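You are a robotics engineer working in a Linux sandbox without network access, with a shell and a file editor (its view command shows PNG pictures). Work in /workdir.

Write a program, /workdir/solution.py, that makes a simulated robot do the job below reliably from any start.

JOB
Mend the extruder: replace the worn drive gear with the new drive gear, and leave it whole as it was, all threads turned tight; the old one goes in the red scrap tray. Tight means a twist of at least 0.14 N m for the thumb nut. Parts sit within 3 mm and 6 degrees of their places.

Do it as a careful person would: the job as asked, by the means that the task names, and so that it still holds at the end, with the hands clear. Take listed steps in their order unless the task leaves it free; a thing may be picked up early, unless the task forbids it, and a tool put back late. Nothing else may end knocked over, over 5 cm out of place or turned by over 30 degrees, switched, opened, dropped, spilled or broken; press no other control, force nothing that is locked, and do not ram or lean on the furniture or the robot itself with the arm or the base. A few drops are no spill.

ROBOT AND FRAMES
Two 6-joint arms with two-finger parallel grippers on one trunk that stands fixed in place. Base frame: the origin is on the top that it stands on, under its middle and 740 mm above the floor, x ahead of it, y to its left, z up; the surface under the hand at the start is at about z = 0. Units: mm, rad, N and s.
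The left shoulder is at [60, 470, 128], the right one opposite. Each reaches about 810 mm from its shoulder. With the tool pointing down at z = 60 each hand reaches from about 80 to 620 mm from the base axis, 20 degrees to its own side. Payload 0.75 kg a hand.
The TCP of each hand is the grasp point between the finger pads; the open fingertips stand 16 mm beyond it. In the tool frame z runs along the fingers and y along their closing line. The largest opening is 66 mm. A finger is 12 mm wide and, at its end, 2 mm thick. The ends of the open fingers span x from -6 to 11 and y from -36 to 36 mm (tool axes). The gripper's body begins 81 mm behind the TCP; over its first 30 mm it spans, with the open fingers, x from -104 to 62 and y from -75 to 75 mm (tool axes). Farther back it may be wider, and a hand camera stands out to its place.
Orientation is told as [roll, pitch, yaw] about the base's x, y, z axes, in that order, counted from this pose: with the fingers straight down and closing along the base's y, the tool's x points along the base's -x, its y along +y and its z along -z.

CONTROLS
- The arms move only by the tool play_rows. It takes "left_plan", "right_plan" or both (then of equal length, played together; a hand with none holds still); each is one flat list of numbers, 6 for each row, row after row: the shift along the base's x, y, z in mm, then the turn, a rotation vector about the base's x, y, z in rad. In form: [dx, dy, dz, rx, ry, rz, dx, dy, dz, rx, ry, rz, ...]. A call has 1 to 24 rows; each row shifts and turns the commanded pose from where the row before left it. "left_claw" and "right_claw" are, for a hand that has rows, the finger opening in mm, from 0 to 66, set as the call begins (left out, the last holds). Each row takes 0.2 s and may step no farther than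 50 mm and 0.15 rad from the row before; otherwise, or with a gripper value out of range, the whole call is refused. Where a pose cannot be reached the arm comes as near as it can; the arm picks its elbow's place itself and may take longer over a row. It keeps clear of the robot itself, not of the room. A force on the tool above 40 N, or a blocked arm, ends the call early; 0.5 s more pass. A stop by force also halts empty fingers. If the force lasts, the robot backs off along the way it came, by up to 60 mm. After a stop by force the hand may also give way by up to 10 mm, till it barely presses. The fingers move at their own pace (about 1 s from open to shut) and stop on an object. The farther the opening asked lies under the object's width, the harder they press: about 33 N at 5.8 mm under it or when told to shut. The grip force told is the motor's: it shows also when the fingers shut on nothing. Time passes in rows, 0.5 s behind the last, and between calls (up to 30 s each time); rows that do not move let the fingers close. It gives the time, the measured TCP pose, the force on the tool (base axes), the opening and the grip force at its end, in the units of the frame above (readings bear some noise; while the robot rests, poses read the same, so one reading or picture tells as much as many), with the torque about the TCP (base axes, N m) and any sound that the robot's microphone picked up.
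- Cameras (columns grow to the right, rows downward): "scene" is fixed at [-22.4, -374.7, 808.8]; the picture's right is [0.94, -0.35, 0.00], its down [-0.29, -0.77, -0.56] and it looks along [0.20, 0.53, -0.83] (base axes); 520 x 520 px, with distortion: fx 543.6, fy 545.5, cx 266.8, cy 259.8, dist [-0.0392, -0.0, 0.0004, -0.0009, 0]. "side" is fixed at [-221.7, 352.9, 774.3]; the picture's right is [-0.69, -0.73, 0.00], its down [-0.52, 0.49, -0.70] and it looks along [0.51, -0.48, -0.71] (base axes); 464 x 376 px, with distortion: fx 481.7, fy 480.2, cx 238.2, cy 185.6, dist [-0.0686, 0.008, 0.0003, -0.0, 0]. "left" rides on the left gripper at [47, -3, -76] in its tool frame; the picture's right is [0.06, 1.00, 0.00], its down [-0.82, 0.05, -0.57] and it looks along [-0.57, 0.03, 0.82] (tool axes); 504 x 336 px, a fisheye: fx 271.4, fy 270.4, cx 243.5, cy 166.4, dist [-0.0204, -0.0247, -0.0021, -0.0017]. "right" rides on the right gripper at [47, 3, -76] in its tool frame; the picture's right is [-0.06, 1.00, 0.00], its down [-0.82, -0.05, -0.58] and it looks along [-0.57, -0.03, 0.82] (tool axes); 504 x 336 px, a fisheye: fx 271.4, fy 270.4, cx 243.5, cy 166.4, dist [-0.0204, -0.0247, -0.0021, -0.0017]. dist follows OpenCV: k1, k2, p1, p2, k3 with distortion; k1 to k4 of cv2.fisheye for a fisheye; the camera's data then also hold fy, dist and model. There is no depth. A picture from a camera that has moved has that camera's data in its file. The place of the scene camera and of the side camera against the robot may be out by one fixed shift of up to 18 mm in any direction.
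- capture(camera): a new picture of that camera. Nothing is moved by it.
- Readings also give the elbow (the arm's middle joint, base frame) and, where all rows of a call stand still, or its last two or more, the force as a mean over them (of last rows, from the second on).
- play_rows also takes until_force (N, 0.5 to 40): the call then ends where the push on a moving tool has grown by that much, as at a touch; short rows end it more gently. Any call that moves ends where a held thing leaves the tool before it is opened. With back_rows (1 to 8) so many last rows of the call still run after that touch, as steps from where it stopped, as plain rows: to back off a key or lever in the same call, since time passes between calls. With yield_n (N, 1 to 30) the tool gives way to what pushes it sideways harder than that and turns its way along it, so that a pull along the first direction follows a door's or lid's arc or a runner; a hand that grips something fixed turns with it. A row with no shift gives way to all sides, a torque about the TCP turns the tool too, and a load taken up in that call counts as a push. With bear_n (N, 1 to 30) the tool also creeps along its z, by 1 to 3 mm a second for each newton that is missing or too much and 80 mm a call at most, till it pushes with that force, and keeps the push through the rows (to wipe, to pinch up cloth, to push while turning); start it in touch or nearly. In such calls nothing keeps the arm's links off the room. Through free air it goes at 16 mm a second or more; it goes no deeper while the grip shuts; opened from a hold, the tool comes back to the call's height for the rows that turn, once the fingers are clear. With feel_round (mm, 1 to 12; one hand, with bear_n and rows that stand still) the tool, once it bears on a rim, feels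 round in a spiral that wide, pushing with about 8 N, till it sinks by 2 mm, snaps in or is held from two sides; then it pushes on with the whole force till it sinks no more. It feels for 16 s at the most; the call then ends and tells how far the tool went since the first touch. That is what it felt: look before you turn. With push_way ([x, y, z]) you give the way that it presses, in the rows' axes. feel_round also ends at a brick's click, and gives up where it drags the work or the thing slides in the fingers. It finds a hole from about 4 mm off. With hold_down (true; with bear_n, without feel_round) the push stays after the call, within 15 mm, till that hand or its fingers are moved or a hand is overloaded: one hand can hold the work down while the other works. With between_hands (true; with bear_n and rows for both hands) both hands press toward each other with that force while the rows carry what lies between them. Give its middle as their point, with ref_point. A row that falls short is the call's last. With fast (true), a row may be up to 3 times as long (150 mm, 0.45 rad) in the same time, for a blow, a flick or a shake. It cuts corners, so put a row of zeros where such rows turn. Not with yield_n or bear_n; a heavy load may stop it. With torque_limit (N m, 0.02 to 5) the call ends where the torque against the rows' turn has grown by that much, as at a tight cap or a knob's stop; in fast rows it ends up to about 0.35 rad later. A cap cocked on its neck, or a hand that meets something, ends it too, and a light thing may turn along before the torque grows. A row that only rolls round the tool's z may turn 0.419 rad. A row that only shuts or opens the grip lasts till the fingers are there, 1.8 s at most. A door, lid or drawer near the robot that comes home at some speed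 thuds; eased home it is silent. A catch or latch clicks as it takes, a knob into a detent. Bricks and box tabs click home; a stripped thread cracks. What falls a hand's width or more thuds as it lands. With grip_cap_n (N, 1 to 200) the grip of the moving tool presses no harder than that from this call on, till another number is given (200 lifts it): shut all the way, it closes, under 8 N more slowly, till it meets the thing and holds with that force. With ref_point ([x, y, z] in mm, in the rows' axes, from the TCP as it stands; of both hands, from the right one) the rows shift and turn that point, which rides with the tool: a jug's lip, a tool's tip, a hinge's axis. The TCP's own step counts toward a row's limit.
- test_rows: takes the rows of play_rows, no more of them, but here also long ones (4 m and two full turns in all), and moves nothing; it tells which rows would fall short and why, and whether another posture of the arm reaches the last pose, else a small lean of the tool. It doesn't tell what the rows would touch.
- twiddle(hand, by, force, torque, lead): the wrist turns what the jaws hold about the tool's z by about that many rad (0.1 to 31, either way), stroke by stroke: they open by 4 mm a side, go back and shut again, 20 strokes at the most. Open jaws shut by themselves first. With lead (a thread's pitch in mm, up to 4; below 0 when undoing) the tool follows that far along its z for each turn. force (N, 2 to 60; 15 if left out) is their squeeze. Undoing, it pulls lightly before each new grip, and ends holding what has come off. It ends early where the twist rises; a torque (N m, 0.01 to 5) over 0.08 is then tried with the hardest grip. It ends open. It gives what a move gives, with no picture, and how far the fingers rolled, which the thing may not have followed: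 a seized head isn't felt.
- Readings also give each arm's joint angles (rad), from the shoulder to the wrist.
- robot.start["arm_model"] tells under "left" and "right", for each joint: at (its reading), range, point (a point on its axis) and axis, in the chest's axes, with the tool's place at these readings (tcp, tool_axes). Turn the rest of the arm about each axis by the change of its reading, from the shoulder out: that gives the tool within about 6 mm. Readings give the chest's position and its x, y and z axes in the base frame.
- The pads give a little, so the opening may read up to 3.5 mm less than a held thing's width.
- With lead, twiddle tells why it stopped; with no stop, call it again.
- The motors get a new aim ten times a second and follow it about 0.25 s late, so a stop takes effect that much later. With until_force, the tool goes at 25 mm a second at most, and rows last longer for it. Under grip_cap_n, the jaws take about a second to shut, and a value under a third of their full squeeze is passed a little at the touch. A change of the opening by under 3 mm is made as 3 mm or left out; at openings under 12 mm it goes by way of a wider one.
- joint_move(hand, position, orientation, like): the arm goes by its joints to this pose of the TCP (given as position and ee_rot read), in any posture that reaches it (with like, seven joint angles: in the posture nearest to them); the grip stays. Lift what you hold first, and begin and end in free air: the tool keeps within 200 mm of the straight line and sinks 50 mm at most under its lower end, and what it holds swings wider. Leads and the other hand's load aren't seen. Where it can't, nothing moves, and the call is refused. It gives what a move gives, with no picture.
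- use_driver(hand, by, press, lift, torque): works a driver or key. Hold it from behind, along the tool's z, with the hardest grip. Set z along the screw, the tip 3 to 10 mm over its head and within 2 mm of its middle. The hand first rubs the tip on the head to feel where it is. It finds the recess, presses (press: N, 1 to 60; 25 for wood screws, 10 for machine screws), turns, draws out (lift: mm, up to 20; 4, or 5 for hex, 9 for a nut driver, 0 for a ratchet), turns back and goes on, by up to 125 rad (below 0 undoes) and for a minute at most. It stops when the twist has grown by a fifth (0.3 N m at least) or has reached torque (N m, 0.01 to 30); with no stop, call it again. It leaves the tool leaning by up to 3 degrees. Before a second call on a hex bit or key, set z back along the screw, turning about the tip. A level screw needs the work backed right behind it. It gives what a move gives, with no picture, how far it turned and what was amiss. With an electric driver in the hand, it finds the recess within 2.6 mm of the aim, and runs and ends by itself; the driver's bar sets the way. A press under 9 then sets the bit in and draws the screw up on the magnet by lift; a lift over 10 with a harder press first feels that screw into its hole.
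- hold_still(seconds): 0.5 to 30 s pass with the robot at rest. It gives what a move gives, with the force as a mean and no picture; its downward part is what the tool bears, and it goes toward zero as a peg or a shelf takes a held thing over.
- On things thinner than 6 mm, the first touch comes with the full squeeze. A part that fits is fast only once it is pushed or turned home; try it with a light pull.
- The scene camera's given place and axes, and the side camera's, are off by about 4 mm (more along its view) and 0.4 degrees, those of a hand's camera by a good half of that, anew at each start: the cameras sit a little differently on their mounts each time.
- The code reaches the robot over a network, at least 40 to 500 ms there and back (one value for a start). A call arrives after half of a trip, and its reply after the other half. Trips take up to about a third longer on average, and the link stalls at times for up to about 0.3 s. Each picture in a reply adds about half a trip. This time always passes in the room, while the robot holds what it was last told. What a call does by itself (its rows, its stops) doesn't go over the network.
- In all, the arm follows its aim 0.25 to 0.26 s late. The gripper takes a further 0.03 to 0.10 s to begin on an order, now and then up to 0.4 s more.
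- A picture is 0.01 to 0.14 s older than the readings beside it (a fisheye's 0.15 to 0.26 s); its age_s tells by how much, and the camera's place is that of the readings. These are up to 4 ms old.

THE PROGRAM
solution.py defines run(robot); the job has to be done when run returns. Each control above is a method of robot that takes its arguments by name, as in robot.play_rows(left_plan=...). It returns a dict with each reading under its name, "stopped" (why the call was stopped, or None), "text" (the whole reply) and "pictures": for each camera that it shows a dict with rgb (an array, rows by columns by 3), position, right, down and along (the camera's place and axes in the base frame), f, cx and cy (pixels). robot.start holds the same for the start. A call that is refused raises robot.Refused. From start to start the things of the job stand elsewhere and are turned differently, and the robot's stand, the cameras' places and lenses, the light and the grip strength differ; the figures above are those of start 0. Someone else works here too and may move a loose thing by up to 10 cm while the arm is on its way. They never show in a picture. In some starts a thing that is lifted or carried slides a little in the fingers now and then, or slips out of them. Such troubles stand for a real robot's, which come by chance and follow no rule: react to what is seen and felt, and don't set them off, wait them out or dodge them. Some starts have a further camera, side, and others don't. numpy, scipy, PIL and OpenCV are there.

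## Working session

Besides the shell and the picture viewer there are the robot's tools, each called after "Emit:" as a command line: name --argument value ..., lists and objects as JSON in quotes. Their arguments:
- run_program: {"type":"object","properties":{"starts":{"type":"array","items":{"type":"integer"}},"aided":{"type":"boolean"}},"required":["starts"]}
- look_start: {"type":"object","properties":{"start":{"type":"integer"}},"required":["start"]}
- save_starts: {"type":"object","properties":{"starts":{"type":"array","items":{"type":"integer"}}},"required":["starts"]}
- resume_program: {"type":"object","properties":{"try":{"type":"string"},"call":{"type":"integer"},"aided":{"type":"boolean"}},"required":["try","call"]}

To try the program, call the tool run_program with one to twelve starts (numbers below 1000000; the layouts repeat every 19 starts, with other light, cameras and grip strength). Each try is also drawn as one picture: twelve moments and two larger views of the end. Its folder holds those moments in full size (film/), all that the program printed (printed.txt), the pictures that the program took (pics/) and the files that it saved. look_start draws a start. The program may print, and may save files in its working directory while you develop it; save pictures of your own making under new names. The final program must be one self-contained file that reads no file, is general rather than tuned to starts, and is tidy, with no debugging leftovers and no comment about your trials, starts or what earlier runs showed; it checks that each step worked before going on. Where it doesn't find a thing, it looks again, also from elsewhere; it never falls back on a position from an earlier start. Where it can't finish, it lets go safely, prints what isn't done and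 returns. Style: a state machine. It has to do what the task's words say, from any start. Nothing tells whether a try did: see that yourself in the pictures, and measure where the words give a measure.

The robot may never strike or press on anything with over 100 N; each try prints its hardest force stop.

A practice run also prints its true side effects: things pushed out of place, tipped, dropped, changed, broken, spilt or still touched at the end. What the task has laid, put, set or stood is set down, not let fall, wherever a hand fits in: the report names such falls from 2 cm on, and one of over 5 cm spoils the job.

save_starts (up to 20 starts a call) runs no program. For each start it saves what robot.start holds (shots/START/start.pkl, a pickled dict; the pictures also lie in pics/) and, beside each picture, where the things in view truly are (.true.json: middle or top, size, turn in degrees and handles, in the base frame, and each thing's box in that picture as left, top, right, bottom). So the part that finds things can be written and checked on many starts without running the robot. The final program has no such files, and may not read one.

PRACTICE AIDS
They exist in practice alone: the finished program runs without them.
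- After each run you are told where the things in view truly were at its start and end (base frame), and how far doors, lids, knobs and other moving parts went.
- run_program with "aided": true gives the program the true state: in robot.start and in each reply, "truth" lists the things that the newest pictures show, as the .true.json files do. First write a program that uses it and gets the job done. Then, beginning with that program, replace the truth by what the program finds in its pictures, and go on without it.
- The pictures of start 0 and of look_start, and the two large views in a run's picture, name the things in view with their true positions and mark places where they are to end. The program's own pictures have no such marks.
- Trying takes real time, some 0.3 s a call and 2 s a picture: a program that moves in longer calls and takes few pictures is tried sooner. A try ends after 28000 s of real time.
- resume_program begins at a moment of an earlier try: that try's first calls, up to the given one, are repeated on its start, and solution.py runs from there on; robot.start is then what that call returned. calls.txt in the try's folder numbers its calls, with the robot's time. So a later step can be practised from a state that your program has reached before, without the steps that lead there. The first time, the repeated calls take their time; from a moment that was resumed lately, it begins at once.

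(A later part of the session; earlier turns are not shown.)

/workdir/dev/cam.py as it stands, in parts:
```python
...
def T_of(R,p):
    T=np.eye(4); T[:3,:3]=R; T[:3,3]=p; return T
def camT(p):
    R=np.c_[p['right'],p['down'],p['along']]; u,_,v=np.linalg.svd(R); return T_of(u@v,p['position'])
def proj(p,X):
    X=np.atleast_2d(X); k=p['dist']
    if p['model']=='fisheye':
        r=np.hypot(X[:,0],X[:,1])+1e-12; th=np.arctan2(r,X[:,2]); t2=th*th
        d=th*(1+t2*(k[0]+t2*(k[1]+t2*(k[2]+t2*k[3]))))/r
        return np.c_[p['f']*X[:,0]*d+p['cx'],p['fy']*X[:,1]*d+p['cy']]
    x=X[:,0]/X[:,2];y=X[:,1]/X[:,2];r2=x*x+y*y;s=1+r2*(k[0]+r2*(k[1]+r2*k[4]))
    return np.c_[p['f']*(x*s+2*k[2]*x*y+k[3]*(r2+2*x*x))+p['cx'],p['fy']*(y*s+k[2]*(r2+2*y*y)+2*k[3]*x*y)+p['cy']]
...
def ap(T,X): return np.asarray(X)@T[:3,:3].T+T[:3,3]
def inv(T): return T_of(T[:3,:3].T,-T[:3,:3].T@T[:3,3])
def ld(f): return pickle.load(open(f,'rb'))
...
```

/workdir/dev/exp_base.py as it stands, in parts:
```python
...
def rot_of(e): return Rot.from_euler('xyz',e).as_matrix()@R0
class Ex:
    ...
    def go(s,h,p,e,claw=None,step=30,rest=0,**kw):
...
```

View /tmp/v.png

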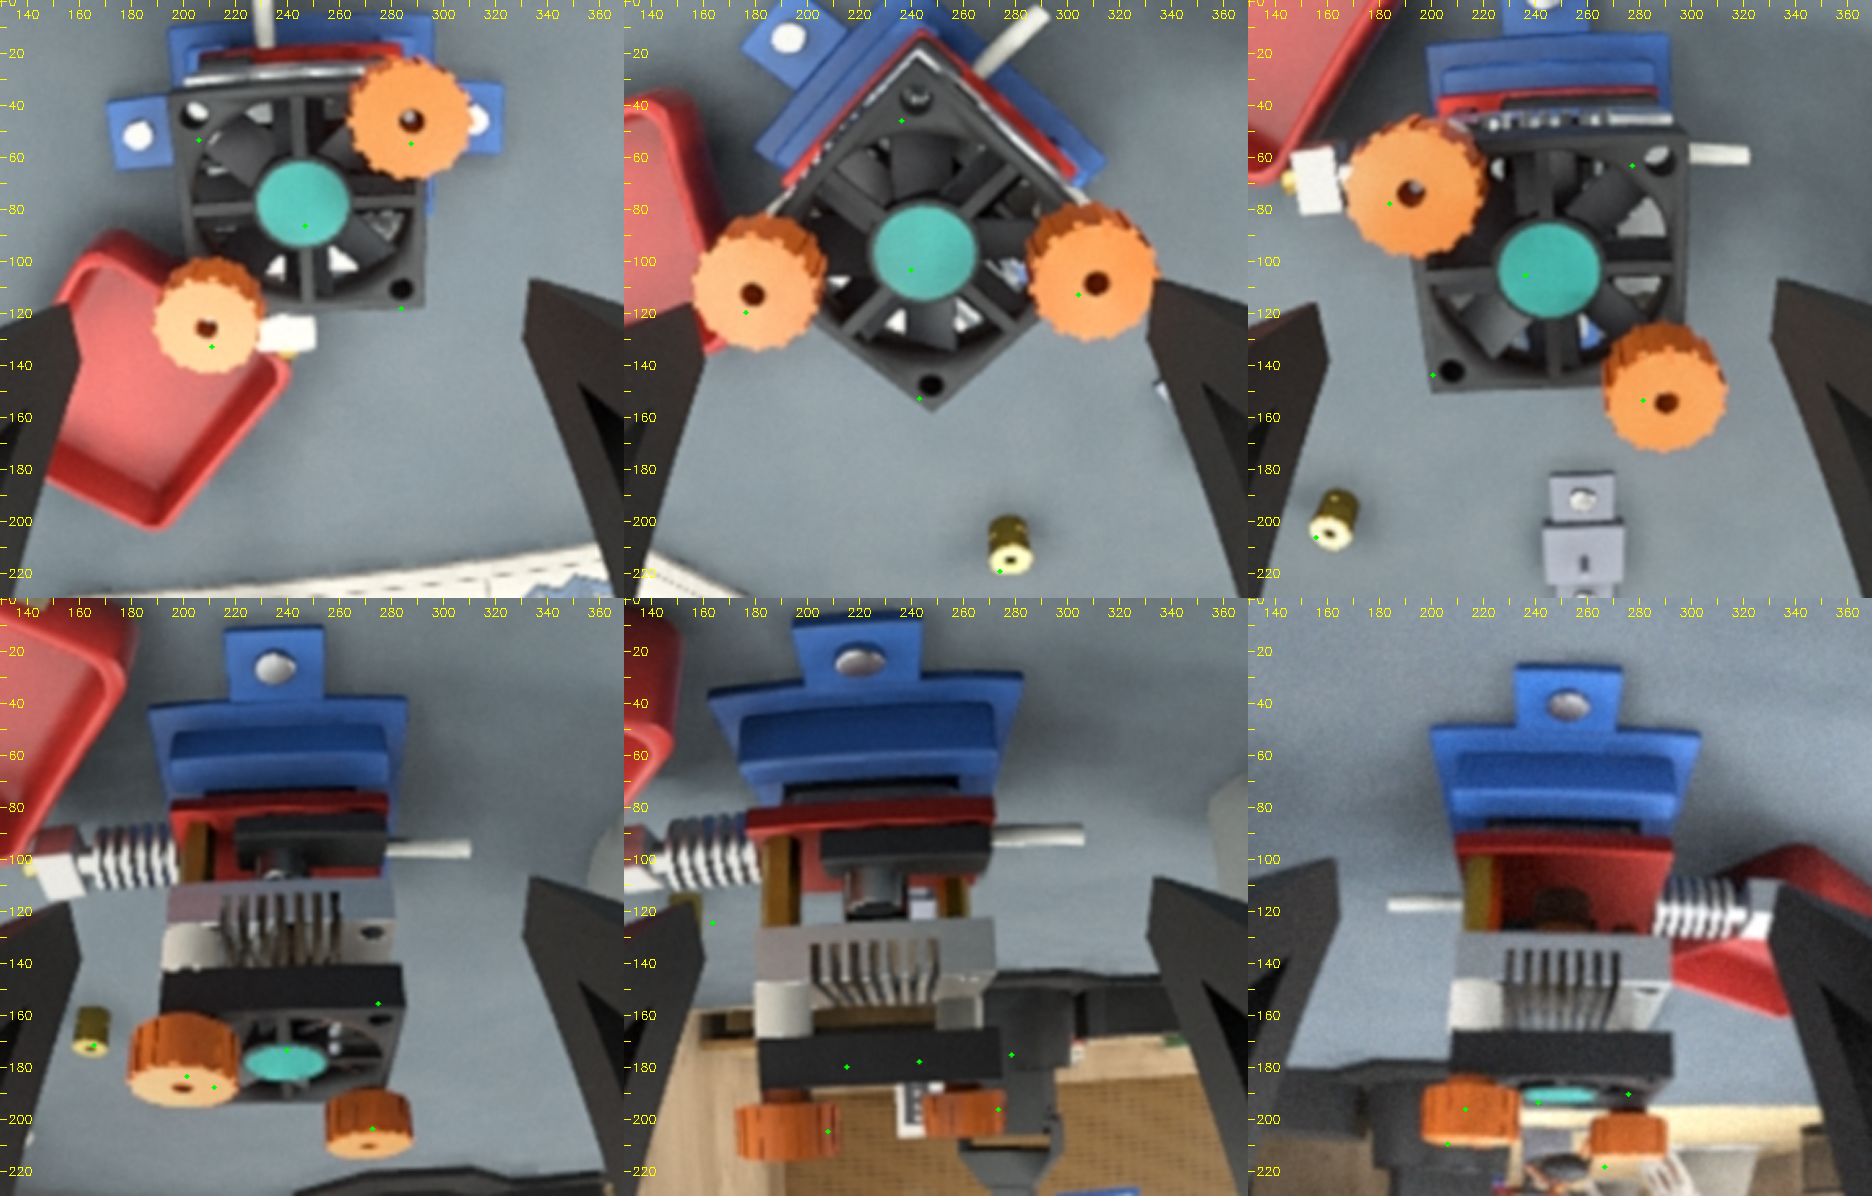

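```bash
cd /workdir; cat > /tmp/t.py <<'EOF'
import sys; sys.path.insert(0,'/workdir/dev')
from cam import *
from scipy.optimize import least_squares
names=['a1','a2','a3','a4','a5','a11']
def pts(q):
    by,bz,tx,ty,tz,px,py,wx,wy,wz,rx,ry,rz,rz0=q
    return dict(nA=(20,-20,100),nB=(-20,20,100),hub=(0,0,86),hpp=(20,20,86),hmm=(-20,-20,86),bm=(0,-by,bz),bp=(0,by,bz),
     tmm=(-tx,-ty,tz),tpm=(tx,-ty,tz),tmp=(-tx,ty,tz),tpp=(tx,ty,tz),pmm=(-px,-py,tz),pmp=(-px,py,tz),ppm=(px,-py,tz),ppp=(px,py,tz),
     wpm=(wx,-wy,wz),wmm=(-wx,-wy,wz),wpp=(wx,wy,wz),wmp=(-wx,wy,wz),rpm=(rx,-ry,rz),rmm=(-rx,-ry,rz),rpm0=(rx,-ry,rz0),rmm0=(-rx,-ry,rz0),rpp=(rx,ry,rz),rmp=(-rx,ry,rz),
     g=(90,126,18),spm=(25,-25,52),smm=(-25,-25,52),fpm=(25,-25,86),fmm=(-25,-25,86),fpm0=(25,-25,75),fmm0=(-25,-25,75),
     spp=(25,25,52),smp=(-25,25,52),fpp=(25,25,86),fmp=(-25,25,86))
obs={'a1':dict(nA=(207,328),nB=(412,121),hub=(302,203),hpp=(402,288),hmm=(193,116),bm=(138,135),bp=(475,119),tmm=(108,100),tpm=(114,169),tmp=(500,82),tpp=(503,153),pmm=(169,28)),
'a2':dict(nA=(752,294),nB=(1097,283),hub=(924,252),hpp=(931,385),hmm=(918,98),bm=(788,38),tpm=(741,39),ppm=(755,160),pmp=(1106,160),g=(1010,560)),
'a3':dict(nA=(1410,193),nB=(1666,402),hub=(1549,269),hpp=(1451,371),hmm=(1660,160),ppm=(1426,46),pmm=(1668,33),g=(1330,533)),
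'a4':dict(nA=(182,1088),nB=(369,1146),hub=(286,1062),hmm=(379,1018),bm=(275,668),tpm=(223,630),tmm=(324,628),ppm=(149,708),pmm=(407,700),wpm=(171,758),wmm=(387,752),rpm=(171,812),rmm=(388,805),g=(91,1049)),
'a5':dict(bm=(860,660),tpm=(792,622),tmm=(922,618),ppm=(708,695),pmm=(1023,678),wpm=(740,768),wmm=(997,755),rpm=(748,838),rmm=(993,825),rpm0=(746,815),rmm0=(994,800),spm=(755,925),smm=(994,918),fpm=(760,1088),fmm=(1002,1080),fpm0=(758,1037),fmm0=(1000,1029)),
'a11':dict(bp=(1568,706),tmp=(1515,668),tpp=(1622,669),pmp=(1430,729),ppp=(1700,736),wmp=(1453,788),wpp=(1677,792),rmp=(1455,846),rpp=(1672,851),smp=(1452,932),spp=(1672,935),fmp=(1449,1075),fpp=(1672,1078))}
pics=[ld(f'/workdir/runs/002_start0/{n}.pkl') for n in names]
E=T_of(np.eye(3),[155,-20,0])
def dT(x): return T_of(Rot.from_rotvec(x[3:]).as_matrix(),x[:3])
def res(x):
    P=pts(x[:14]);r=[]
    for i,n in enumerate(names):
        T=inv(camT(pics[i]))@E@dT(x[14+6*i:20+6*i])
        for k,(X,Y) in obs[n].items():
            uv=np.array([130+(X-624*(i%3))/2.6-.5,(Y-598*(i//3))/2.6-.5])
            r+=list(proj(pics[i],ap(T,P[k]))[0]-uv)
    return np.array(r)
x=np.r_[55,5,11,66,3,32,44,27,35,18,27,27,30,26,np.zeros(36)]
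s=least_squares(res,x,loss='soft_l1'); print(np.round(s.x[:14],2), np.abs(s.fun).mean(),np.abs(s.fun).max())
for i,n in enumerate(names):
    D=E@inv(dT(s.x[14+6*i:20+6*i]))@inv(E)  # read -> true
    h='left' if n=='a11' else 'right'
    C=camT(pics[i]); tcp=ap(C,[-3*0,-4.9,89.2])
    print(n,'tcp err',np.round(ap(D,tcp)-tcp,1),'rot err deg',np.round(np.degrees(Rot.from_matrix(D[:3,:3]).as_rotvec()),2))
    pickle.dump(D@C,open(f'/workdir/runs/002_start0/{n}.true','wb'))
EOF
python3 /tmp/t.py
```

```text
[52.17  5.92 11.74 61.85  2.41 33.46 38.98 26.68 34.99 18.99 25.85 29.61
 32.92 27.84] 0.38006365892209465 4.909417188497159
a1 tcp err [ 3.   0.8 -2.2] rot err deg [-0.54 -2.48  0.05]
a2 tcp err [ 3.1  1.6 -2.5] rot err deg [-0.51 -2.39  0.41]
a3 tcp err [ 2.6  2.1 -3. ] rot err deg [-0.18 -2.32  0.28]
a4 tcp err [-0.   1.5 -3.1] rot err deg [-0.7  -1.77  0.99]
a5 tcp err [-6.   0.8 -5.5] rot err deg [ 0.74 -1.16  1.66]
a11 tcp err [-2.1  0.8 -0.1] rot err deg [-1.92 -2.3  -1.86]
```

```bash
cd /workdir; cat dev/exp_base.py > solution.py; cat >> solution.py <<'EOF'
def run(robot):
    x=Ex(robot); L=[]
    h='right'
    def rows(rs,tag,**kw):
        rs=np.array(rs,float)
        rep=robot.play_rows(**{h+'_plan':[float(v) for v in rs.ravel()]},**kw)
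        p,R=x.cmd[h]
        for r in rs: p=p+r[:3]; R=Rot.from_rotvec(r[3:]).as_matrix()@R
        x.cmd[h]=(p,R)
        e=np.array(rep[h+'_position'])-p; er=Rot.from_matrix(rot_of(rep[h+'_ee_rot'])@R.T).as_rotvec()
        print(tag,'cmd',np.round(p,1),'err',np.round(e,1),np.round(np.degrees(er),2),'q',rep[h+'_joint angles'],'F',rep[h+'_contact_force'],rep['t'])
        L.append((tag,p,R,{k:v for k,v in rep.items() if k!='pictures'}))
    x.go('left',[250,250,249],[0,0,0])
    x.go(h,[200,-60,140],[0,0,0.5])
    for ax in range(3):
        for s in [2]*5+[-2]*10+[2]*5:
            r=np.zeros(6); r[ax]=s; rows([r],'ax%d'%ax)
    rows([[0]*6]*10,'rest')
    for ax in range(3,6):
        for s in [.015]*3+[-.015]*6+[.015]*3:
            r=np.zeros(6); r[ax]=s; rows([r],'ax%d'%ax)
    for k in range(3):
      for ax in range(3):
        rs=[];prev=0
        for a in [10,-9,8,-7,6,-5,4,-3,2,-1,0]:
            r=np.zeros(6); r[ax]=a-prev; prev=a; rs.append(r)
        rows(rs,'dither%d'%ax)
    pickle.dump((robot.start['arm_model'],L),open('log.pkl','wb'))
EOF
```

```text
(no output)
```

Emit:
run_program --starts '[0]'

```text
start 0: the program ran to its end; ended at 136 s after 108 calls; force stops 0; side effects: none; picture: runs/004_start0/film.png
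truly, at the start (base frame, mm): new drive gear middle [245.0, 106.0, 9.0], turned -60.0 degrees; heat sink middle [155.0, -20.0, 58.0], turned -90.0 degrees; spacer middle [175.0, -40.0, 69.0], turned -90.0 degrees; spacer middle [135.0, 0.0, 69.0], turned -90.0 degrees; cooling fan middle [155.0, -20.0, 80.0], turned -90.0 degrees; thumb nut middle [175.0, -40.0, 93.0], turned -90.0 degrees; thumb nut middle [135.0, 0.0, 93.0], turned -90.0 degrees; red scrap tray top [246.0, -87.0, 4.0], turned -38.0 degrees; extruder leaflet middle [452.0, 64.0, 133.0], turned -84.0 degrees; scrap tray middle [246.0, -87.0, 14.0], turned -38.0 degrees; oil can middle [550.0, -320.0, 93.0], turned -70.0 degrees
truly, at the end (base frame, mm): new drive gear middle [245.0, 106.0, 9.0], turned -60.0 degrees; heat sink middle [155.0, -20.0, 58.0], turned -90.0 degrees; spacer middle [175.0, -40.0, 69.0], turned -90.0 degrees; spacer middle [135.0, 0.0, 69.0], turned -90.0 degrees; cooling fan middle [155.0, -20.0, 80.0], turned -90.0 degrees; thumb nut middle [175.0, -40.0, 93.0], turned -90.0 degrees; thumb nut middle [135.0, 0.0, 93.0], turned -90.0 degrees; red scrap tray top [246.0, -87.0, 4.0], turned -38.0 degrees; scrap tray middle [246.0, -87.0, 14.0], turned -38.0 degrees; extruder leaflet middle [452.0, 64.0, 133.0], turned -84.0 degrees
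 0.86] q [1.248, 0.271, 0.0, 1.515, 0.003, 1.36, 0.703] F [0.7, 1.8, 0.3] 100.2
ax5 cmd [200. -60. 140.] err [-4.4 -3.2 -2.8] [-0.41  0.36  0.57] q [1.248, 0.271, 0.0, 1.515, 0.003, 1.365, 0.721] F [1.1, 0.7, -0.1] 101.3
ax5 cmd [200. -60. 140.] err [-4.2 -2.3 -2.7] [-0.21  0.15  0.34] q [1.248, 0.271, 0.0, 1.515, 0.003, 1.36, 0.742] F [0.3, 1.9, 0.2] 102.4
ax5 cmd [200. -60. 140.] err [-4.  -1.9 -2.6] [-0.05  0.1   0.74] q [1.248, 0.271, 0.0, 1.515, 0.003, 1.358, 0.75] F [1.9, 1.9, 0.8] 103.5
ax5 cmd [200. -60. 140.] err [-4.1 -2.4 -2.6] [-0.13  0.13  0.4 ] q [1.248, 0.271, 0.0, 1.515, 0.002, 1.36, 0.77] F [-0.4, -0.1, -1.2] 104.5
ax5 cmd [200. -60. 140.] err [-4.2 -2.8 -2.4] [-0.33  0.15  0.69] q [1.248, 0.271, 0.0, 1.515, 0.002, 1.363, 0.778] F [-0.8, -0.9, -0.5] 105.6
ax5 cmd [200. -60. 140.] err [-3.8 -2.1 -2.3] [-0.08  0.15 -0.11] q [1.248, 0.271, 0.0, 1.515, 0.002, 1.36, 0.778] F [0.2, 1.5, -0.2] 106.6
ax5 cmd [200. -60. 140.] err [-3.9 -2.6 -2.2] [-0.24  0.2   0.11] q [1.248, 0.271, 0.0, 1.515, 0.002, 1.361, 0.759] F [0.2, -1.0, 0.0] 107.7
ax5 cmd [200. -60. 140.] err [-4.1 -3.1 -2.3] [-0.34  0.27 -0.29] q [1.248, 0.271, 0.0, 1.515, 0.002, 1.367, 0.75] F [-0.8, -1.7, -0.6] 108.7
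dither0 cmd [200. -60. 140.] err [-0.6 -2.2 -0.1] [-0.05  0.1  -0.06] q [1.241, 0.271, 0.0, 1.506, 0.002, 1.367, 0.74] F [0.1, 0.6, 0.2] 111.9
dither1 cmd [200. -60. 140.] err [-0.6 -2.  -3.1] [-0.44  0.21 -0.06] q [1.241, 0.278, 0.0, 1.506, 0.002, 1.367, 0.74] F [-0.2, 1.1, 0.9] 115.0
dither2 cmd [200. -60. 140.] err [-1.  -2.  -2.7] [-0.44  0.21 -0.06] q [1.241, 0.278, 0.0, 1.504, 0.002, 1.368, 0.74] F [0.1, 0.6, -0.3] 118.0
dither0 cmd [200. -60. 140.] err [-1.4 -2.6 -3.2] [-0.5   0.31  0.06] q [1.241, 0.278, 0.0, 1.508, 0.002, 1.367, 0.74] F [1.1, 1.0, -0.4] 121.0
dither1 cmd [200. -60. 140.] err [-0.7 -1.4 -0.4] [-0.18  0.1   0.06] q [1.241, 0.274, 0.0, 1.503, 0.002, 1.368, 0.74] F [1.1, 0.2, -0.4] 124.1
dither2 cmd [200. -60. 140.] err [-0.8 -1.7 -1.1] [-0.18  0.1   0.06] q [1.241, 0.274, 0.0, 1.504, 0.002, 1.367, 0.74] F [0.0, 0.5, 0.0] 127.1
dither0 cmd [200. -60. 140.] err [-0.5 -1.7 -1.4] [-0.08  0.15 -0.06] q [1.241, 0.274, 0.0, 1.506, 0.002, 1.365, 0.74] F [-0.5, 1.1, 0.7] 130.2
dither1 cmd [200. -60. 140.] err [-0.9 -2.4 -2.7] [-0.39  0.24 -0.06] q [1.241, 0.276, 0.0, 1.506, 0.002, 1.367, 0.74] F [-0.2, 0.1, 0.2] 133.2
dither2 cmd [200. -60. 140.] err [-1.  -2.3 -1.6] [-0.39  0.24 -0.06] q [1.241, 0.276, 0.0, 1.504, 0.002, 1.37, 0.74] F [-0.3, 0.6, -0.3] 136.3
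```

```bash
cd /workdir; cat runs/003_start0/printed.txt
```

```text
cat: runs/003_start0/printed.txt: No such file or directory
```

```bash
cd /workdir; cat runs/004_start0/printed.txt | cut -c1-150 | head -100
```

```text
go [250. 250. 249.] 0.8s t 1.9 pos [249.5, 243.7, 252.9] rot [-0.002, -0.001, 0.004] F [0.7, -2.5, 1.3] M [0.02, -0.05, 0.03] op 65.9 0.1 stop None pi
go [200. -60. 140.] 0.9s t 4.2 pos [199.1, -61.2, 149.0] rot [0.01, -0.007, 0.49] F [-0.2, -0.1, 1.5] M [0.01, -0.02, -0.01] op 65.9 0.0 stop None pic
ax0 cmd [202. -60. 140.] err [-2.6 -0.7  7.6] [ 0.69 -0.08 -0.23] q [1.243, 0.262, 0.0, 1.494, 0.003, 1.374, 0.745] F [-1.2, 1.1, 0.8] 5.2
ax0 cmd [204. -60. 140.] err [-4.5 -0.5  6.2] [ 0.54 -0.03 -0.06] q [1.241, 0.265, 0.0, 1.494, 0.003, 1.374, 0.74] F [-0.3, -0.5, 0.8] 6.3
ax0 cmd [206. -60. 140.] err [-3.7 -0.5  4.8] [ 0.7  -0.08  0.06] q [1.236, 0.267, 0.0, 1.496, 0.003, 1.367, 0.735] F [-0.8, -0.4, 1.1] 7.3
ax0 cmd [208. -60. 140.] err [-4.6 -1.   4.6] [ 0.64 -0.1   0.06] q [1.232, 0.267, 0.0, 1.496, 0.003, 1.367, 0.73] F [0.3, -0.7, -0.1] 8.4
ax0 cmd [210. -60. 140.] err [-4.9 -1.2  4.4] [ 0.7  -0.08  0.06] q [1.229, 0.269, 0.0, 1.496, 0.003, 1.367, 0.726] F [-0.1, 0.6, 0.0] 9.5
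ax0 cmd [208. -60. 140.] err [-2.8 -1.3  4.1] [ 0.64 -0.1   0.06] q [1.229, 0.269, 0.0, 1.496, 0.003, 1.367, 0.726] F [-0.5, -0.4, 0.2] 10.5
ax0 cmd [206. -60. 140.] err [-0.8 -1.3  4. ] [ 0.64 -0.1   0.06] q [1.229, 0.269, 0.0, 1.496, 0.003, 1.367, 0.726] F [-0.6, -0.6, 0.4] 11.6
ax0 cmd [204. -60. 140.] err [ 1.2 -1.3  3.9] [ 0.64 -0.11 -0.06] q [1.229, 0.269, 0.0, 1.496, 0.003, 1.367, 0.728] F [-0.6, -0.6, 0.4] 12.6
ax0 cmd [202. -60. 140.] err [ 2.3 -1.6  3. ] [ 0.49 -0.06 -0.23] q [1.23, 0.269, 0.0, 1.497, 0.003, 1.367, 0.733] F [0.0, 1.3, 1.4] 13.7
ax0 cmd [200. -60. 140.] err [ 2.7 -1.7  2.2] [ 0.33 -0.01 -0.17] q [1.234, 0.269, 0.0, 1.501, 0.003, 1.367, 0.737] F [1.0, 1.4, 0.1] 14.7
ax0 cmd [198. -60. 140.] err [ 3.1 -1.9  1.4] [ 0.26  0.01 -0.17] q [1.237, 0.269, 0.0, 1.503, 0.003, 1.367, 0.738] F [1.2, 2.4, 0.7] 15.7
ax0 cmd [196. -60. 140.] err [ 2.4 -1.8 -0.2] [ 0.1   0.05 -0.17] q [1.243, 0.269, 0.0, 1.51, 0.003, 1.363, 0.744] F [1.0, 2.0, 0.5] 16.8
ax0 cmd [194. -60. 140.] err [ 2.8 -1.3 -0.4] [ 0.2   0.11 -0.17] q [1.246, 0.269, 0.0, 1.51, 0.003, 1.361, 0.747] F [1.1, 1.1, 1.5] 17.8
ax0 cmd [192. -60. 140.] err [ 3.  -1.7 -1.7] [ 0.05  0.16 -0.17] q [1.25, 0.269, 0.0, 1.515, 0.003, 1.36, 0.75] F [1.3, 2.1, 1.3] 18.9
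ax0 cmd [190. -60. 140.] err [ 2.3 -1.4 -2.7] [-0.11  0.2  -0.17] q [1.257, 0.269, 0.0, 1.518, 0.003, 1.358, 0.757] F [1.7, 4.9, 0.9] 19.9
ax0 cmd [192. -60. 140.] err [ 0.3 -1.5 -2.8] [-0.11  0.2  -0.17] q [1.257, 0.269, 0.0, 1.518, 0.003, 1.358, 0.757] F [0.8, 2.4, 0.8] 20.9
ax0 cmd [194. -60. 140.] err [-1.8 -1.7 -2.7] [-0.11  0.2  -0.17] q [1.257, 0.269, 0.0, 1.518, 0.003, 1.358, 0.757] F [1.1, 2.7, -0.3] 22.1
ax0 cmd [196. -60. 140.] err [-3.7 -2.1 -2.4] [-0.24  0.2   0.06] q [1.257, 0.267, 0.0, 1.518, 0.003, 1.36, 0.752] F [-1.0, -1.0, -0.5] 23.1
ax0 cmd [198. -60. 140.] err [-4.6 -2.6 -2.2] [-0.24  0.2   0.06] q [1.253, 0.267, 0.0, 1.518, 0.003, 1.36, 0.75] F [-0.6, 1.4, -1.8] 24.2
ax0 cmd [200. -60. 140.] err [-5.3 -2.8 -2.3] [-0.24  0.2   0.06] q [1.25, 0.267, 0.0, 1.518, 0.003, 1.36, 0.747] F [0.2, 0.5, -1.2] 25.3
ax1 cmd [200. -58. 140.] err [-5.  -4.1 -0.9] [-0.05  0.1   0.06] q [1.25, 0.267, 0.0, 1.515, 0.003, 1.361, 0.747] F [-1.1, -3.0, -0.5] 26.3
ax1 cmd [200. -56. 140.] err [-4.4 -4.8  0.2] [0.1  0.05 0.06] q [1.25, 0.269, 0.0, 1.508, 0.003, 1.363, 0.747] F [-1.0, -3.2, -1.5] 27.4
ax1 cmd [200. -54. 140.] err [-3.4 -3.9  0.8] [0.15 0.08 0.06] q [1.25, 0.279, 0.0, 1.492, 0.003, 1.37, 0.747] F [-1.1, -2.8, -0.5] 28.4
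ax1 cmd [200. -52. 140.] err [-2.7 -3.9  1.6] [0.15 0.08 0.06] q [1.25, 0.284, 0.0, 1.48, 0.003, 1.374, 0.747] F [-1.7, -3.8, -0.1] 29.5
ax1 cmd [200. -50. 140.] err [-2.2 -4.5  1. ] [0.15 0.08 0.06] q [1.25, 0.29, 0.0, 1.475, 0.003, 1.375, 0.747] F [-0.4, -3.9, -0.1] 30.5
ax1 cmd [200. -52. 140.] err [-2.1 -2.4  1. ] [0.15 0.08 0.06] q [1.25, 0.291, 0.0, 1.473, 0.003, 1.375, 0.747] F [-0.3, -0.8, 0.0] 31.5
ax1 cmd [200. -54. 140.] err [-2.  -0.2  0.6] [0.31 0.04 0.06] q [1.25, 0.291, 0.0, 1.475, 0.003, 1.372, 0.747] F [0.4, 1.1, 0.5] 32.6
ax1 cmd [200. -56. 140.] err [-2.6  0.2 -1.6] [-0.11  0.2   0.06] q [1.25, 0.29, 0.0, 1.482, 0.003, 1.372, 0.747] F [0.7, 2.4, 2.1] 33.6
ax1 cmd [200. -58. 140.] err [-2.8  0.4 -3.8] [-0.39  0.24  0.06] q [1.25, 0.29, 0.0, 1.492, 0.003, 1.368, 0.747] F [1.6, 4.0, 0.5] 34.7
ax1 cmd [200. -60. 140.] err [-3.7  0.7 -3.1] [-0.34  0.14  0.06] q [1.25, 0.283, 0.0, 1.499, 0.003, 1.367, 0.747] F [0.8, 3.9, 0.1] 35.7
ax1 cmd [200. -62. 140.] err [-3.3  0.5 -4.3] [-0.39  0.24  0.06] q [1.246, 0.278, 0.0, 1.511, 0.003, 1.361, 0.744] F [1.2, 3.8, 0.3] 36.8
ax1 cmd [200. -64. 140.] err [-4.  -0.3 -3.5] [-0.39  0.24  0.06] q [1.246, 0.267, 0.0, 1.524, 0.003, 1.358, 0.744] F [0.0, 3.6, 0.1] 37.8
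ax1 cmd [200. -66. 140.] err [-3.3  0.6 -3.3] [-0.39  0.24  0.06] q [1.244, 0.264, 0.0, 1.529, 0.003, 1.356, 0.742] F [0.9, 3.9, 0.3] 38.9
ax1 cmd [200. -68. 140.] err [-3.   0.1 -3.3] [-0.27  0.25  0.06] q [1.241, 0.255, 0.0, 1.539, 0.003, 1.353, 0.738] F [0.5, 3.6, -0.3] 39.9
ax1 cmd [200. -70. 140.] err [-3.3  0.2 -3.7] [-0.27  0.25  0.06] q [1.241, 0.251, 0.0, 1.548, 0.003, 1.349, 0.738] F [0.5, 3.8, -0.7] 41.0
ax1 cmd [200. -68. 140.] err [-3.2 -2.2 -3.6] [-0.39  0.24  0.06] q [1.241, 0.25, 0.0, 1.55, 0.003, 1.351, 0.738] F [0.1, 0.4, -2.0] 42.0
ax1 cmd [200. -66. 140.] err [-3.2 -3.8 -2.8] [-0.39  0.24  0.06] q [1.241, 0.25, 0.0, 1.546, 0.003, 1.353, 0.738] F [-0.4, -1.9, -2.2] 43.0
ax1 cmd [200. -64. 140.] err [-2.5 -4.  -0.3] [0.1  0.05 0.06] q [1.241, 0.25, 0.0, 1.538, 0.003, 1.354, 0.738] F [-1.0, -2.7, -0.6] 44.1
ax1 cmd [200. -62. 140.] err [-2.  -4.8  0.9] [0.2  0.11 0.06] q [1.241, 0.253, 0.0, 1.531, 0.003, 1.358, 0.738] F [-1.2, -3.1, -0.2] 45.1
ax1 cmd [200. -60. 140.] err [-1.4 -4.6  1.1] [0.2  0.11 0.06] q [1.241, 0.26, 0.0, 1.518, 0.003, 1.361, 0.738] F [-0.9, -3.3, -1.3] 46.2
ax2 cmd [200. -60. 142.] err [-1.5 -4.8 -0.8] [0.05 0.16 0.06] q [1.241, 0.26, 0.0, 1.518, 0.003, 1.363, 0.738] F [-1.5, -2.3, -1.0] 47.2
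ax2 cmd [200. -60. 144.] err [-1.3 -4.2 -0.9] [0.05 0.16 0.06] q [1.241, 0.26, 0.0, 1.511, 0.002, 1.37, 0.738] F [-0.2, -2.8, -1.3] 48.3
ax2 cmd [200. -60. 146.] err [-1.6 -4.5 -1.9] [-0.08  0.15  0.06] q [1.241, 0.26, 0.0, 1.508, 0.002, 1.377, 0.738] F [-0.3, -3.4, -0.4] 49.5
ax2 cmd [200. -60. 148.] err [-1.3 -4.2 -2. ] [-0.08  0.15  0.06] q [1.241, 0.26, 0.0, 1.501, 0.002, 1.382, 0.738] F [-0.1, -1.3, -1.7] 50.5
ax2 cmd [200. -60. 150.] err [-1.2 -3.6 -2. ] [-0.08  0.15  0.06] q [1.241, 0.26, 0.0, 1.492, 0.002, 1.391, 0.738] F [-0.2, -3.5, -0.5] 51.6
ax2 cmd [200. -60. 148.] err [-0.9 -2.9  0.2] [0.2  0.11 0.06] q [1.241, 0.26, 0.0, 1.492, 0.002, 1.388, 0.738] F [-0.5, -0.4, 1.1] 52.6
ax2 cmd [200. -60. 146.] err [-0.2 -1.5  2.3] [ 0.49 -0.06  0.06] q [1.241, 0.26, 0.0, 1.492, 0.002, 1.379, 0.738] F [0.3, 1.5, 0.2] 53.7
ax2 cmd [200. -60. 144.] err [ 0.  -1.1  3.9] [ 0.64 -0.1   0.06] q [1.241, 0.262, 0.0, 1.494, 0.002, 1.375, 0.738] F [0.3, 1.0, 1.0] 54.7
ax2 cmd [200. -60. 142.] err [-0.5 -0.8  4.3] [ 0.75 -0.18  0.06] q [1.241, 0.262, 0.0, 1.499, 0.002, 1.368, 0.738] F [0.4, 0.4, 1.8] 55.8
ax2 cmd [200. -60. 140.] err [-0.3 -0.6  5.5] [ 0.75 -0.18  0.06] q [1.241, 0.262, 0.0, 1.501, 0.002, 1.365, 0.738] F [1.3, 1.9, 1.0] 56.8
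ax2 cmd [200. -60. 138.] err [-0.5 -1.5  4.9] [ 0.75 -0.18  0.06] q [1.241, 0.262, 0.0, 1.51, 0.002, 1.358, 0.738] F [0.1, 1.6, 1.8] 57.8
ax2 cmd [200. -60. 136.] err [-0.1 -0.6  5.3] [ 0.96 -0.2   0.06] q [1.241, 0.264, 0.0, 1.511, 0.002, 1.351, 0.738] F [0.3, 1.4, 0.5] 58.9
ax2 cmd [200. -60. 134.] err [-0.1 -0.4  6. ] [ 0.96 -0.2   0.06] q [1.241, 0.265, 0.0, 1.513, 0.002, 1.347, 0.738] F [0.5, 0.8, 0.8] 59.9
ax2 cmd [200. -60. 132.] err [-0.4 -1.1  5.3] [ 0.96 -0.2   0.06] q [1.241, 0.265, 0.0, 1.524, 0.002, 1.339, 0.738] F [0.0, 0.7, 1.3] 61.0
ax2 cmd [200. -60. 130.] err [-0.6 -1.   5. ] [ 0.96 -0.2   0.06] q [1.241, 0.267, 0.0, 1.529, 0.002, 1.33, 0.738] F [0.1, 0.1, 0.8] 62.1
ax2 cmd [200. -60. 132.] err [-0.8 -1.8  2.7] [ 0.64 -0.1   0.06] q [1.241, 0.267, 0.0, 1.529, 0.002, 1.335, 0.738] F [-0.4, -0.9, -0.2] 63.1
ax2 cmd [200. -60. 134.] err [-1.3 -2.8  0.5] [0.31 0.04 0.06] q [1.241, 0.267, 0.0, 1.529, 0.002, 1.34, 0.738] F [-0.3, -0.9, -1.1] 64.2
ax2 cmd [200. -60. 136.] err [-1.5 -3.3 -1.4] [0.2  0.11 0.06] q [1.241, 0.267, 0.0, 1.529, 0.002, 1.344, 0.738] F [0.2, -1.7, -0.9] 65.2
ax2 cmd [200. -60. 138.] err [-1.9 -4.7 -3.4] [-0.24  0.2   0.06] q [1.241, 0.267, 0.0, 1.529, 0.002, 1.351, 0.738] F [-1.0, -2.0, 0.2] 66.2
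ax2 cmd [200. -60. 140.] err [-1.9 -4.4 -3.2] [-0.24  0.2   0.06] q [1.241, 0.267, 0.0, 1.522, 0.002, 1.358, 0.738] F [-0.8, -1.4, -0.8] 67.3
rest cmd [200. -60. 140.] err [-1.8 -3.9 -2.7] [-0.24  0.2   0.06] q [1.241, 0.267, 0.0, 1.52, 0.002, 1.36, 0.74] F [-0.1, -2.7, -0.4] 70.2
ax3 cmd [200. -60. 140.] err [-1.6 -0.7 -2.7] [-0.05  0.18 -0.05] q [1.241, 0.267, 0.0, 1.52, 0.009, 1.342, 0.74] F [0.3, 3.0, 0.7] 71.3
ax3 cmd [200. -60. 140.] err [-2.6 -0.4 -4.1] [-0.37  0.28  0.07] q [1.241, 0.262, 0.0, 1.532, 0.012, 1.326, 0.737] F [1.5, 3.8, -0.4] 72.3
ax3 cmd [200. -60. 140.] err [-3.  -0.4 -4. ] [-0.45  0.05  0.07] q [1.241, 0.253, 0.0, 1.546, 0.014, 1.307, 0.737] F [0.7, 3.3, 0.7] 73.4
ax3 cmd [200. -60. 140.] err [-3.9 -3.7 -4.2] [-0.43  0.38  0.18] q [1.241, 0.253, 0.0, 1.548, 0.014, 1.325, 0.735] F [-0.6, -1.5, -2.0] 74.4
ax3 cmd [200. -60. 140.] err [-2.7 -3.9  1.1] [0.01 0.08 0.35] q [1.241, 0.253, 0.0, 1.529, 0.007, 1.347, 0.733] F [-0.7, -3.1, -0.7] 75.5
ax3 cmd [200. -60. 140.] err [-2.2 -3.4  0.8] [0.51 0.15 0.23] q [1.241, 0.26, 0.0, 1.52, 0.007, 1.356, 0.735] F [-1.2, -3.0, -1.0] 76.5
ax3 cmd [200. -60. 140.] err [-1.1 -4.5  0.8] [0.37 0.06 0.23] q [1.241, 0.267, 0.0, 1.508, 0.0, 1.375, 0.735] F [-0.6, -3.5, -0.2] 77.5
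ax3 cmd [200. -60. 140.] err [ 0.1 -5.3  0.8] [0.33 0.03 0.29] q [1.241, 0.278, 0.0, 1.496, -0.007, 1.395, 0.737] F [-0.7, -3.8, -1.3] 78.6
ax3 cmd [200. -60. 140.] err [ 1.2 -4.7  1.6] [ 0.2  -0.06  0.08] q [1.241, 0.29, 0.0, 1.473, -0.012, 1.419, 0.74] F [-0.2, -3.5, -1.5] 79.7
ax3 cmd [200. -60. 140.] err [ 1.  -2.1  1.5] [0.17 0.2  0.06] q [1.241, 0.29, 0.0, 1.473, -0.005, 1.407, 0.74] F [0.5, 0.6, 0.9] 80.8
ax3 cmd [200. -60. 140.] err [ 1.  -1.  -2.5] [-0.27  0.04  0.06] q [1.241, 0.29, 0.0, 1.487, -0.005, 1.386, 0.74] F [0.6, 3.6, 0.1] 81.9
ax3 cmd [200. -60. 140.] err [ 0.  -0.6 -3.7] [-0.44  0.09 -0.06] q [1.241, 0.283, 0.0, 1.501, 0.0, 1.367, 0.74] F [1.2, 4.2, 0.7] 82.9
ax4 cmd [200. -60. 140.] err [-2.9 -1.6 -3.8] [-0.42  0.15  0.17] q [1.239, 0.281, 0.0, 1.504, 0.016, 1.368, 0.733] F [-0.1, 1.2, 0.1] 84.0
ax4 cmd [200. -60. 140.] err [-3.1 -2.7 -3.9] [-0.35  0.24  0.28] q [1.232, 0.281, 0.0, 1.504, 0.031, 1.375, 0.721] F [-0.6, 0.0, 0.0] 85.0
ax4 cmd [200. -60. 140.] err [-3.8 -3.9 -3.3] [-0.68 -0.14  0.35] q [1.229, 0.281, 0.0, 1.504, 0.038, 1.382, 0.716] F [-0.8, -1.2, -0.4] 86.1
ax4 cmd [200. -60. 140.] err [-2.6 -4.1 -3.2] [-0.65  0.54  0.34] q [1.229, 0.279, 0.0, 1.504, 0.035, 1.382, 0.716] F [-0.1, -1.2, -1.0] 87.1
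ax4 cmd [200. -60. 140.] err [ 0.8 -2.9 -3.4] [-0.43  0.28  0.06] q [1.23, 0.279, 0.0, 1.504, 0.017, 1.37, 0.724] F [1.9, 3.2, -0.6] 88.2
ax4 cmd [200. -60. 140.] err [ 1.3 -2.8 -3.2] [-0.48  0.52 -0.17] q [1.234, 0.279, 0.0, 1.504, 0.005, 1.368, 0.735] F [1.9, 2.5, -0.3] 89.2
ax4 cmd [200. -60. 140.] err [ 0.9 -2.2 -3.3] [-0.6   0.53 -0.18] q [1.243, 0.279, 0.0, 1.504, -0.009, 1.367, 0.747] F [1.5, 2.3, -0.4] 90.4
ax4 cmd [200. -60. 140.] err [ 1.9 -1.8 -3.4] [-0.26  0.53 -0.24] q [1.246, 0.276, 0.0, 1.511, -0.021, 1.353, 0.752] F [1.2, 3.5, 0.4] 91.4
ax4 cmd [200. -60. 140.] err [ 1.6 -1.5 -3.5] [-0.56  0.25 -0.21] q [1.255, 0.274, 0.0, 1.513, -0.042, 1.351, 0.766] F [2.0, 3.2, 0.8] 92.5
ax4 cmd [200. -60. 140.] err [-1.2 -1.9 -3.8] [-0.51  0.14  0.21] q [1.257, 0.272, 0.0, 1.517, -0.028, 1.353, 0.757] F [0.7, 1.8, 0.1] 93.8
ax4 cmd [200. -60. 140.] err [-4.  -2.2 -3.7] [-0.47  0.28  0.34] q [1.255, 0.272, 0.0, 1.517, -0.012, 1.358, 0.75] F [-0.5, 0.5, 0.1] 94.8
ax4 cmd [200. -60. 140.] err [-5.1 -3.4 -3.5] [-0.74 -0.08  0.17] q [1.251, 0.272, 0.0, 1.517, -0.003, 1.365, 0.749] F [-1.4, -1.2, -1.5] 96.0
ax5 cmd [200. -60. 140.] err [-5.4 -3.  -3.4] [-0.65  0.1   0.  ] q [1.251, 0.272, 0.0, 1.517, 0.0, 1.365, 0.737] F [0.1, -0.6, -0.3] 97.0
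ax5 cmd [200. -60. 140.] err [-4.9 -3.  -3.2] [-0.53  0.22  0.17] q [1.248, 0.272, 0.0, 1.517, 0.003, 1.365, 0.716] F [-0.3, 0.2, -1.4] 98.1
ax5 cmd [200. -60. 140.] err [-4.5 -2.9 -2.9] [-0.35  0.25 -0.06] q [1.248, 0.272, 0.0, 1.515, 0.003, 1.363, 0.703] F [-0.5, 0.0, -0.9] 99.2
ax5 cmd [200. -60. 140.] err [-4.2 -2.1 -3. ] [-0.25  0.19  0.86] q [1.248, 0.271, 0.0, 1.515, 0.003, 1.36, 0.703] F [0.7, 1.8, 0.3] 100.2
ax5 cmd [200. -60. 140.] err [-4.4 -3.2 -2.8] [-0.41  0.36  0.57] q [1.248, 0.271, 0.0, 1.515, 0.003, 1.365, 0.721] F [1.1, 0.7, -0.1] 101.3
ax5 cmd [200. -60. 140.] err [-4.2 -2.3 -2.7] [-0.21  0.15  0.34] q [1.248, 0.271, 0.0, 1.515, 0.003, 1.36, 0.742] F [0.3, 1.9, 0.2] 102.4
ax5 cmd [200. -60. 140.] err [-4.  -1.9 -2.6] [-0.05  0.1   0.74] q [1.248, 0.271, 0.0, 1.515, 0.003, 1.358, 0.75] F [1.9, 1.9, 0.8] 103.5
ax5 cmd [200. -60. 140.] err [-4.1 -2.4 -2.6] [-0.13  0.13  0.4 ] q [1.248, 0.271, 0.0, 1.515, 0.002, 1.36, 0.77] F [-0.4, -0.1, -1.2] 104.5
ax5 cmd [200. -60. 140.] err [-4.2 -2.8 -2.4] [-0.33  0.15  0.69] q [1.248, 0.271, 0.0, 1.515, 0.002, 1.363, 0.778] F [-0.8, -0.9, -0.5] 105.6
ax5 cmd [200. -60. 140.] err [-3.8 -2.1 -2.3] [-0.08  0.15 -0.11] q [1.248, 0.271, 0.0, 1.515, 0.002, 1.36, 0.778] F [0.2, 1.5, -0.2] 106.6
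ax5 cmd [200. -60. 140.] err [-3.9 -2.6 -2.2] [-0.24  0.2   0.11] q [1.248, 0.271, 0.0, 1.515, 0.002, 1.361, 0.759] F [0.2, -1.0, 0.0] 107.7
ax5 cmd [200. -60. 140.] err [-4.1 -3.1 -2.3] [-0.34  0.27 -0.29] q [1.248, 0.271, 0.0, 1.515, 0.002, 1.367, 0.75] F [-0.8, -1.7, -0.6] 108.7
dither0 cmd [200. -60. 140.] err [-0.6 -2.2 -0.1] [-0.05  0.1  -0.06] q [1.241, 0.271, 0.0, 1.506, 0.002, 1.367, 0.74] F [0.1, 0.6, 0.2] 111.9
```

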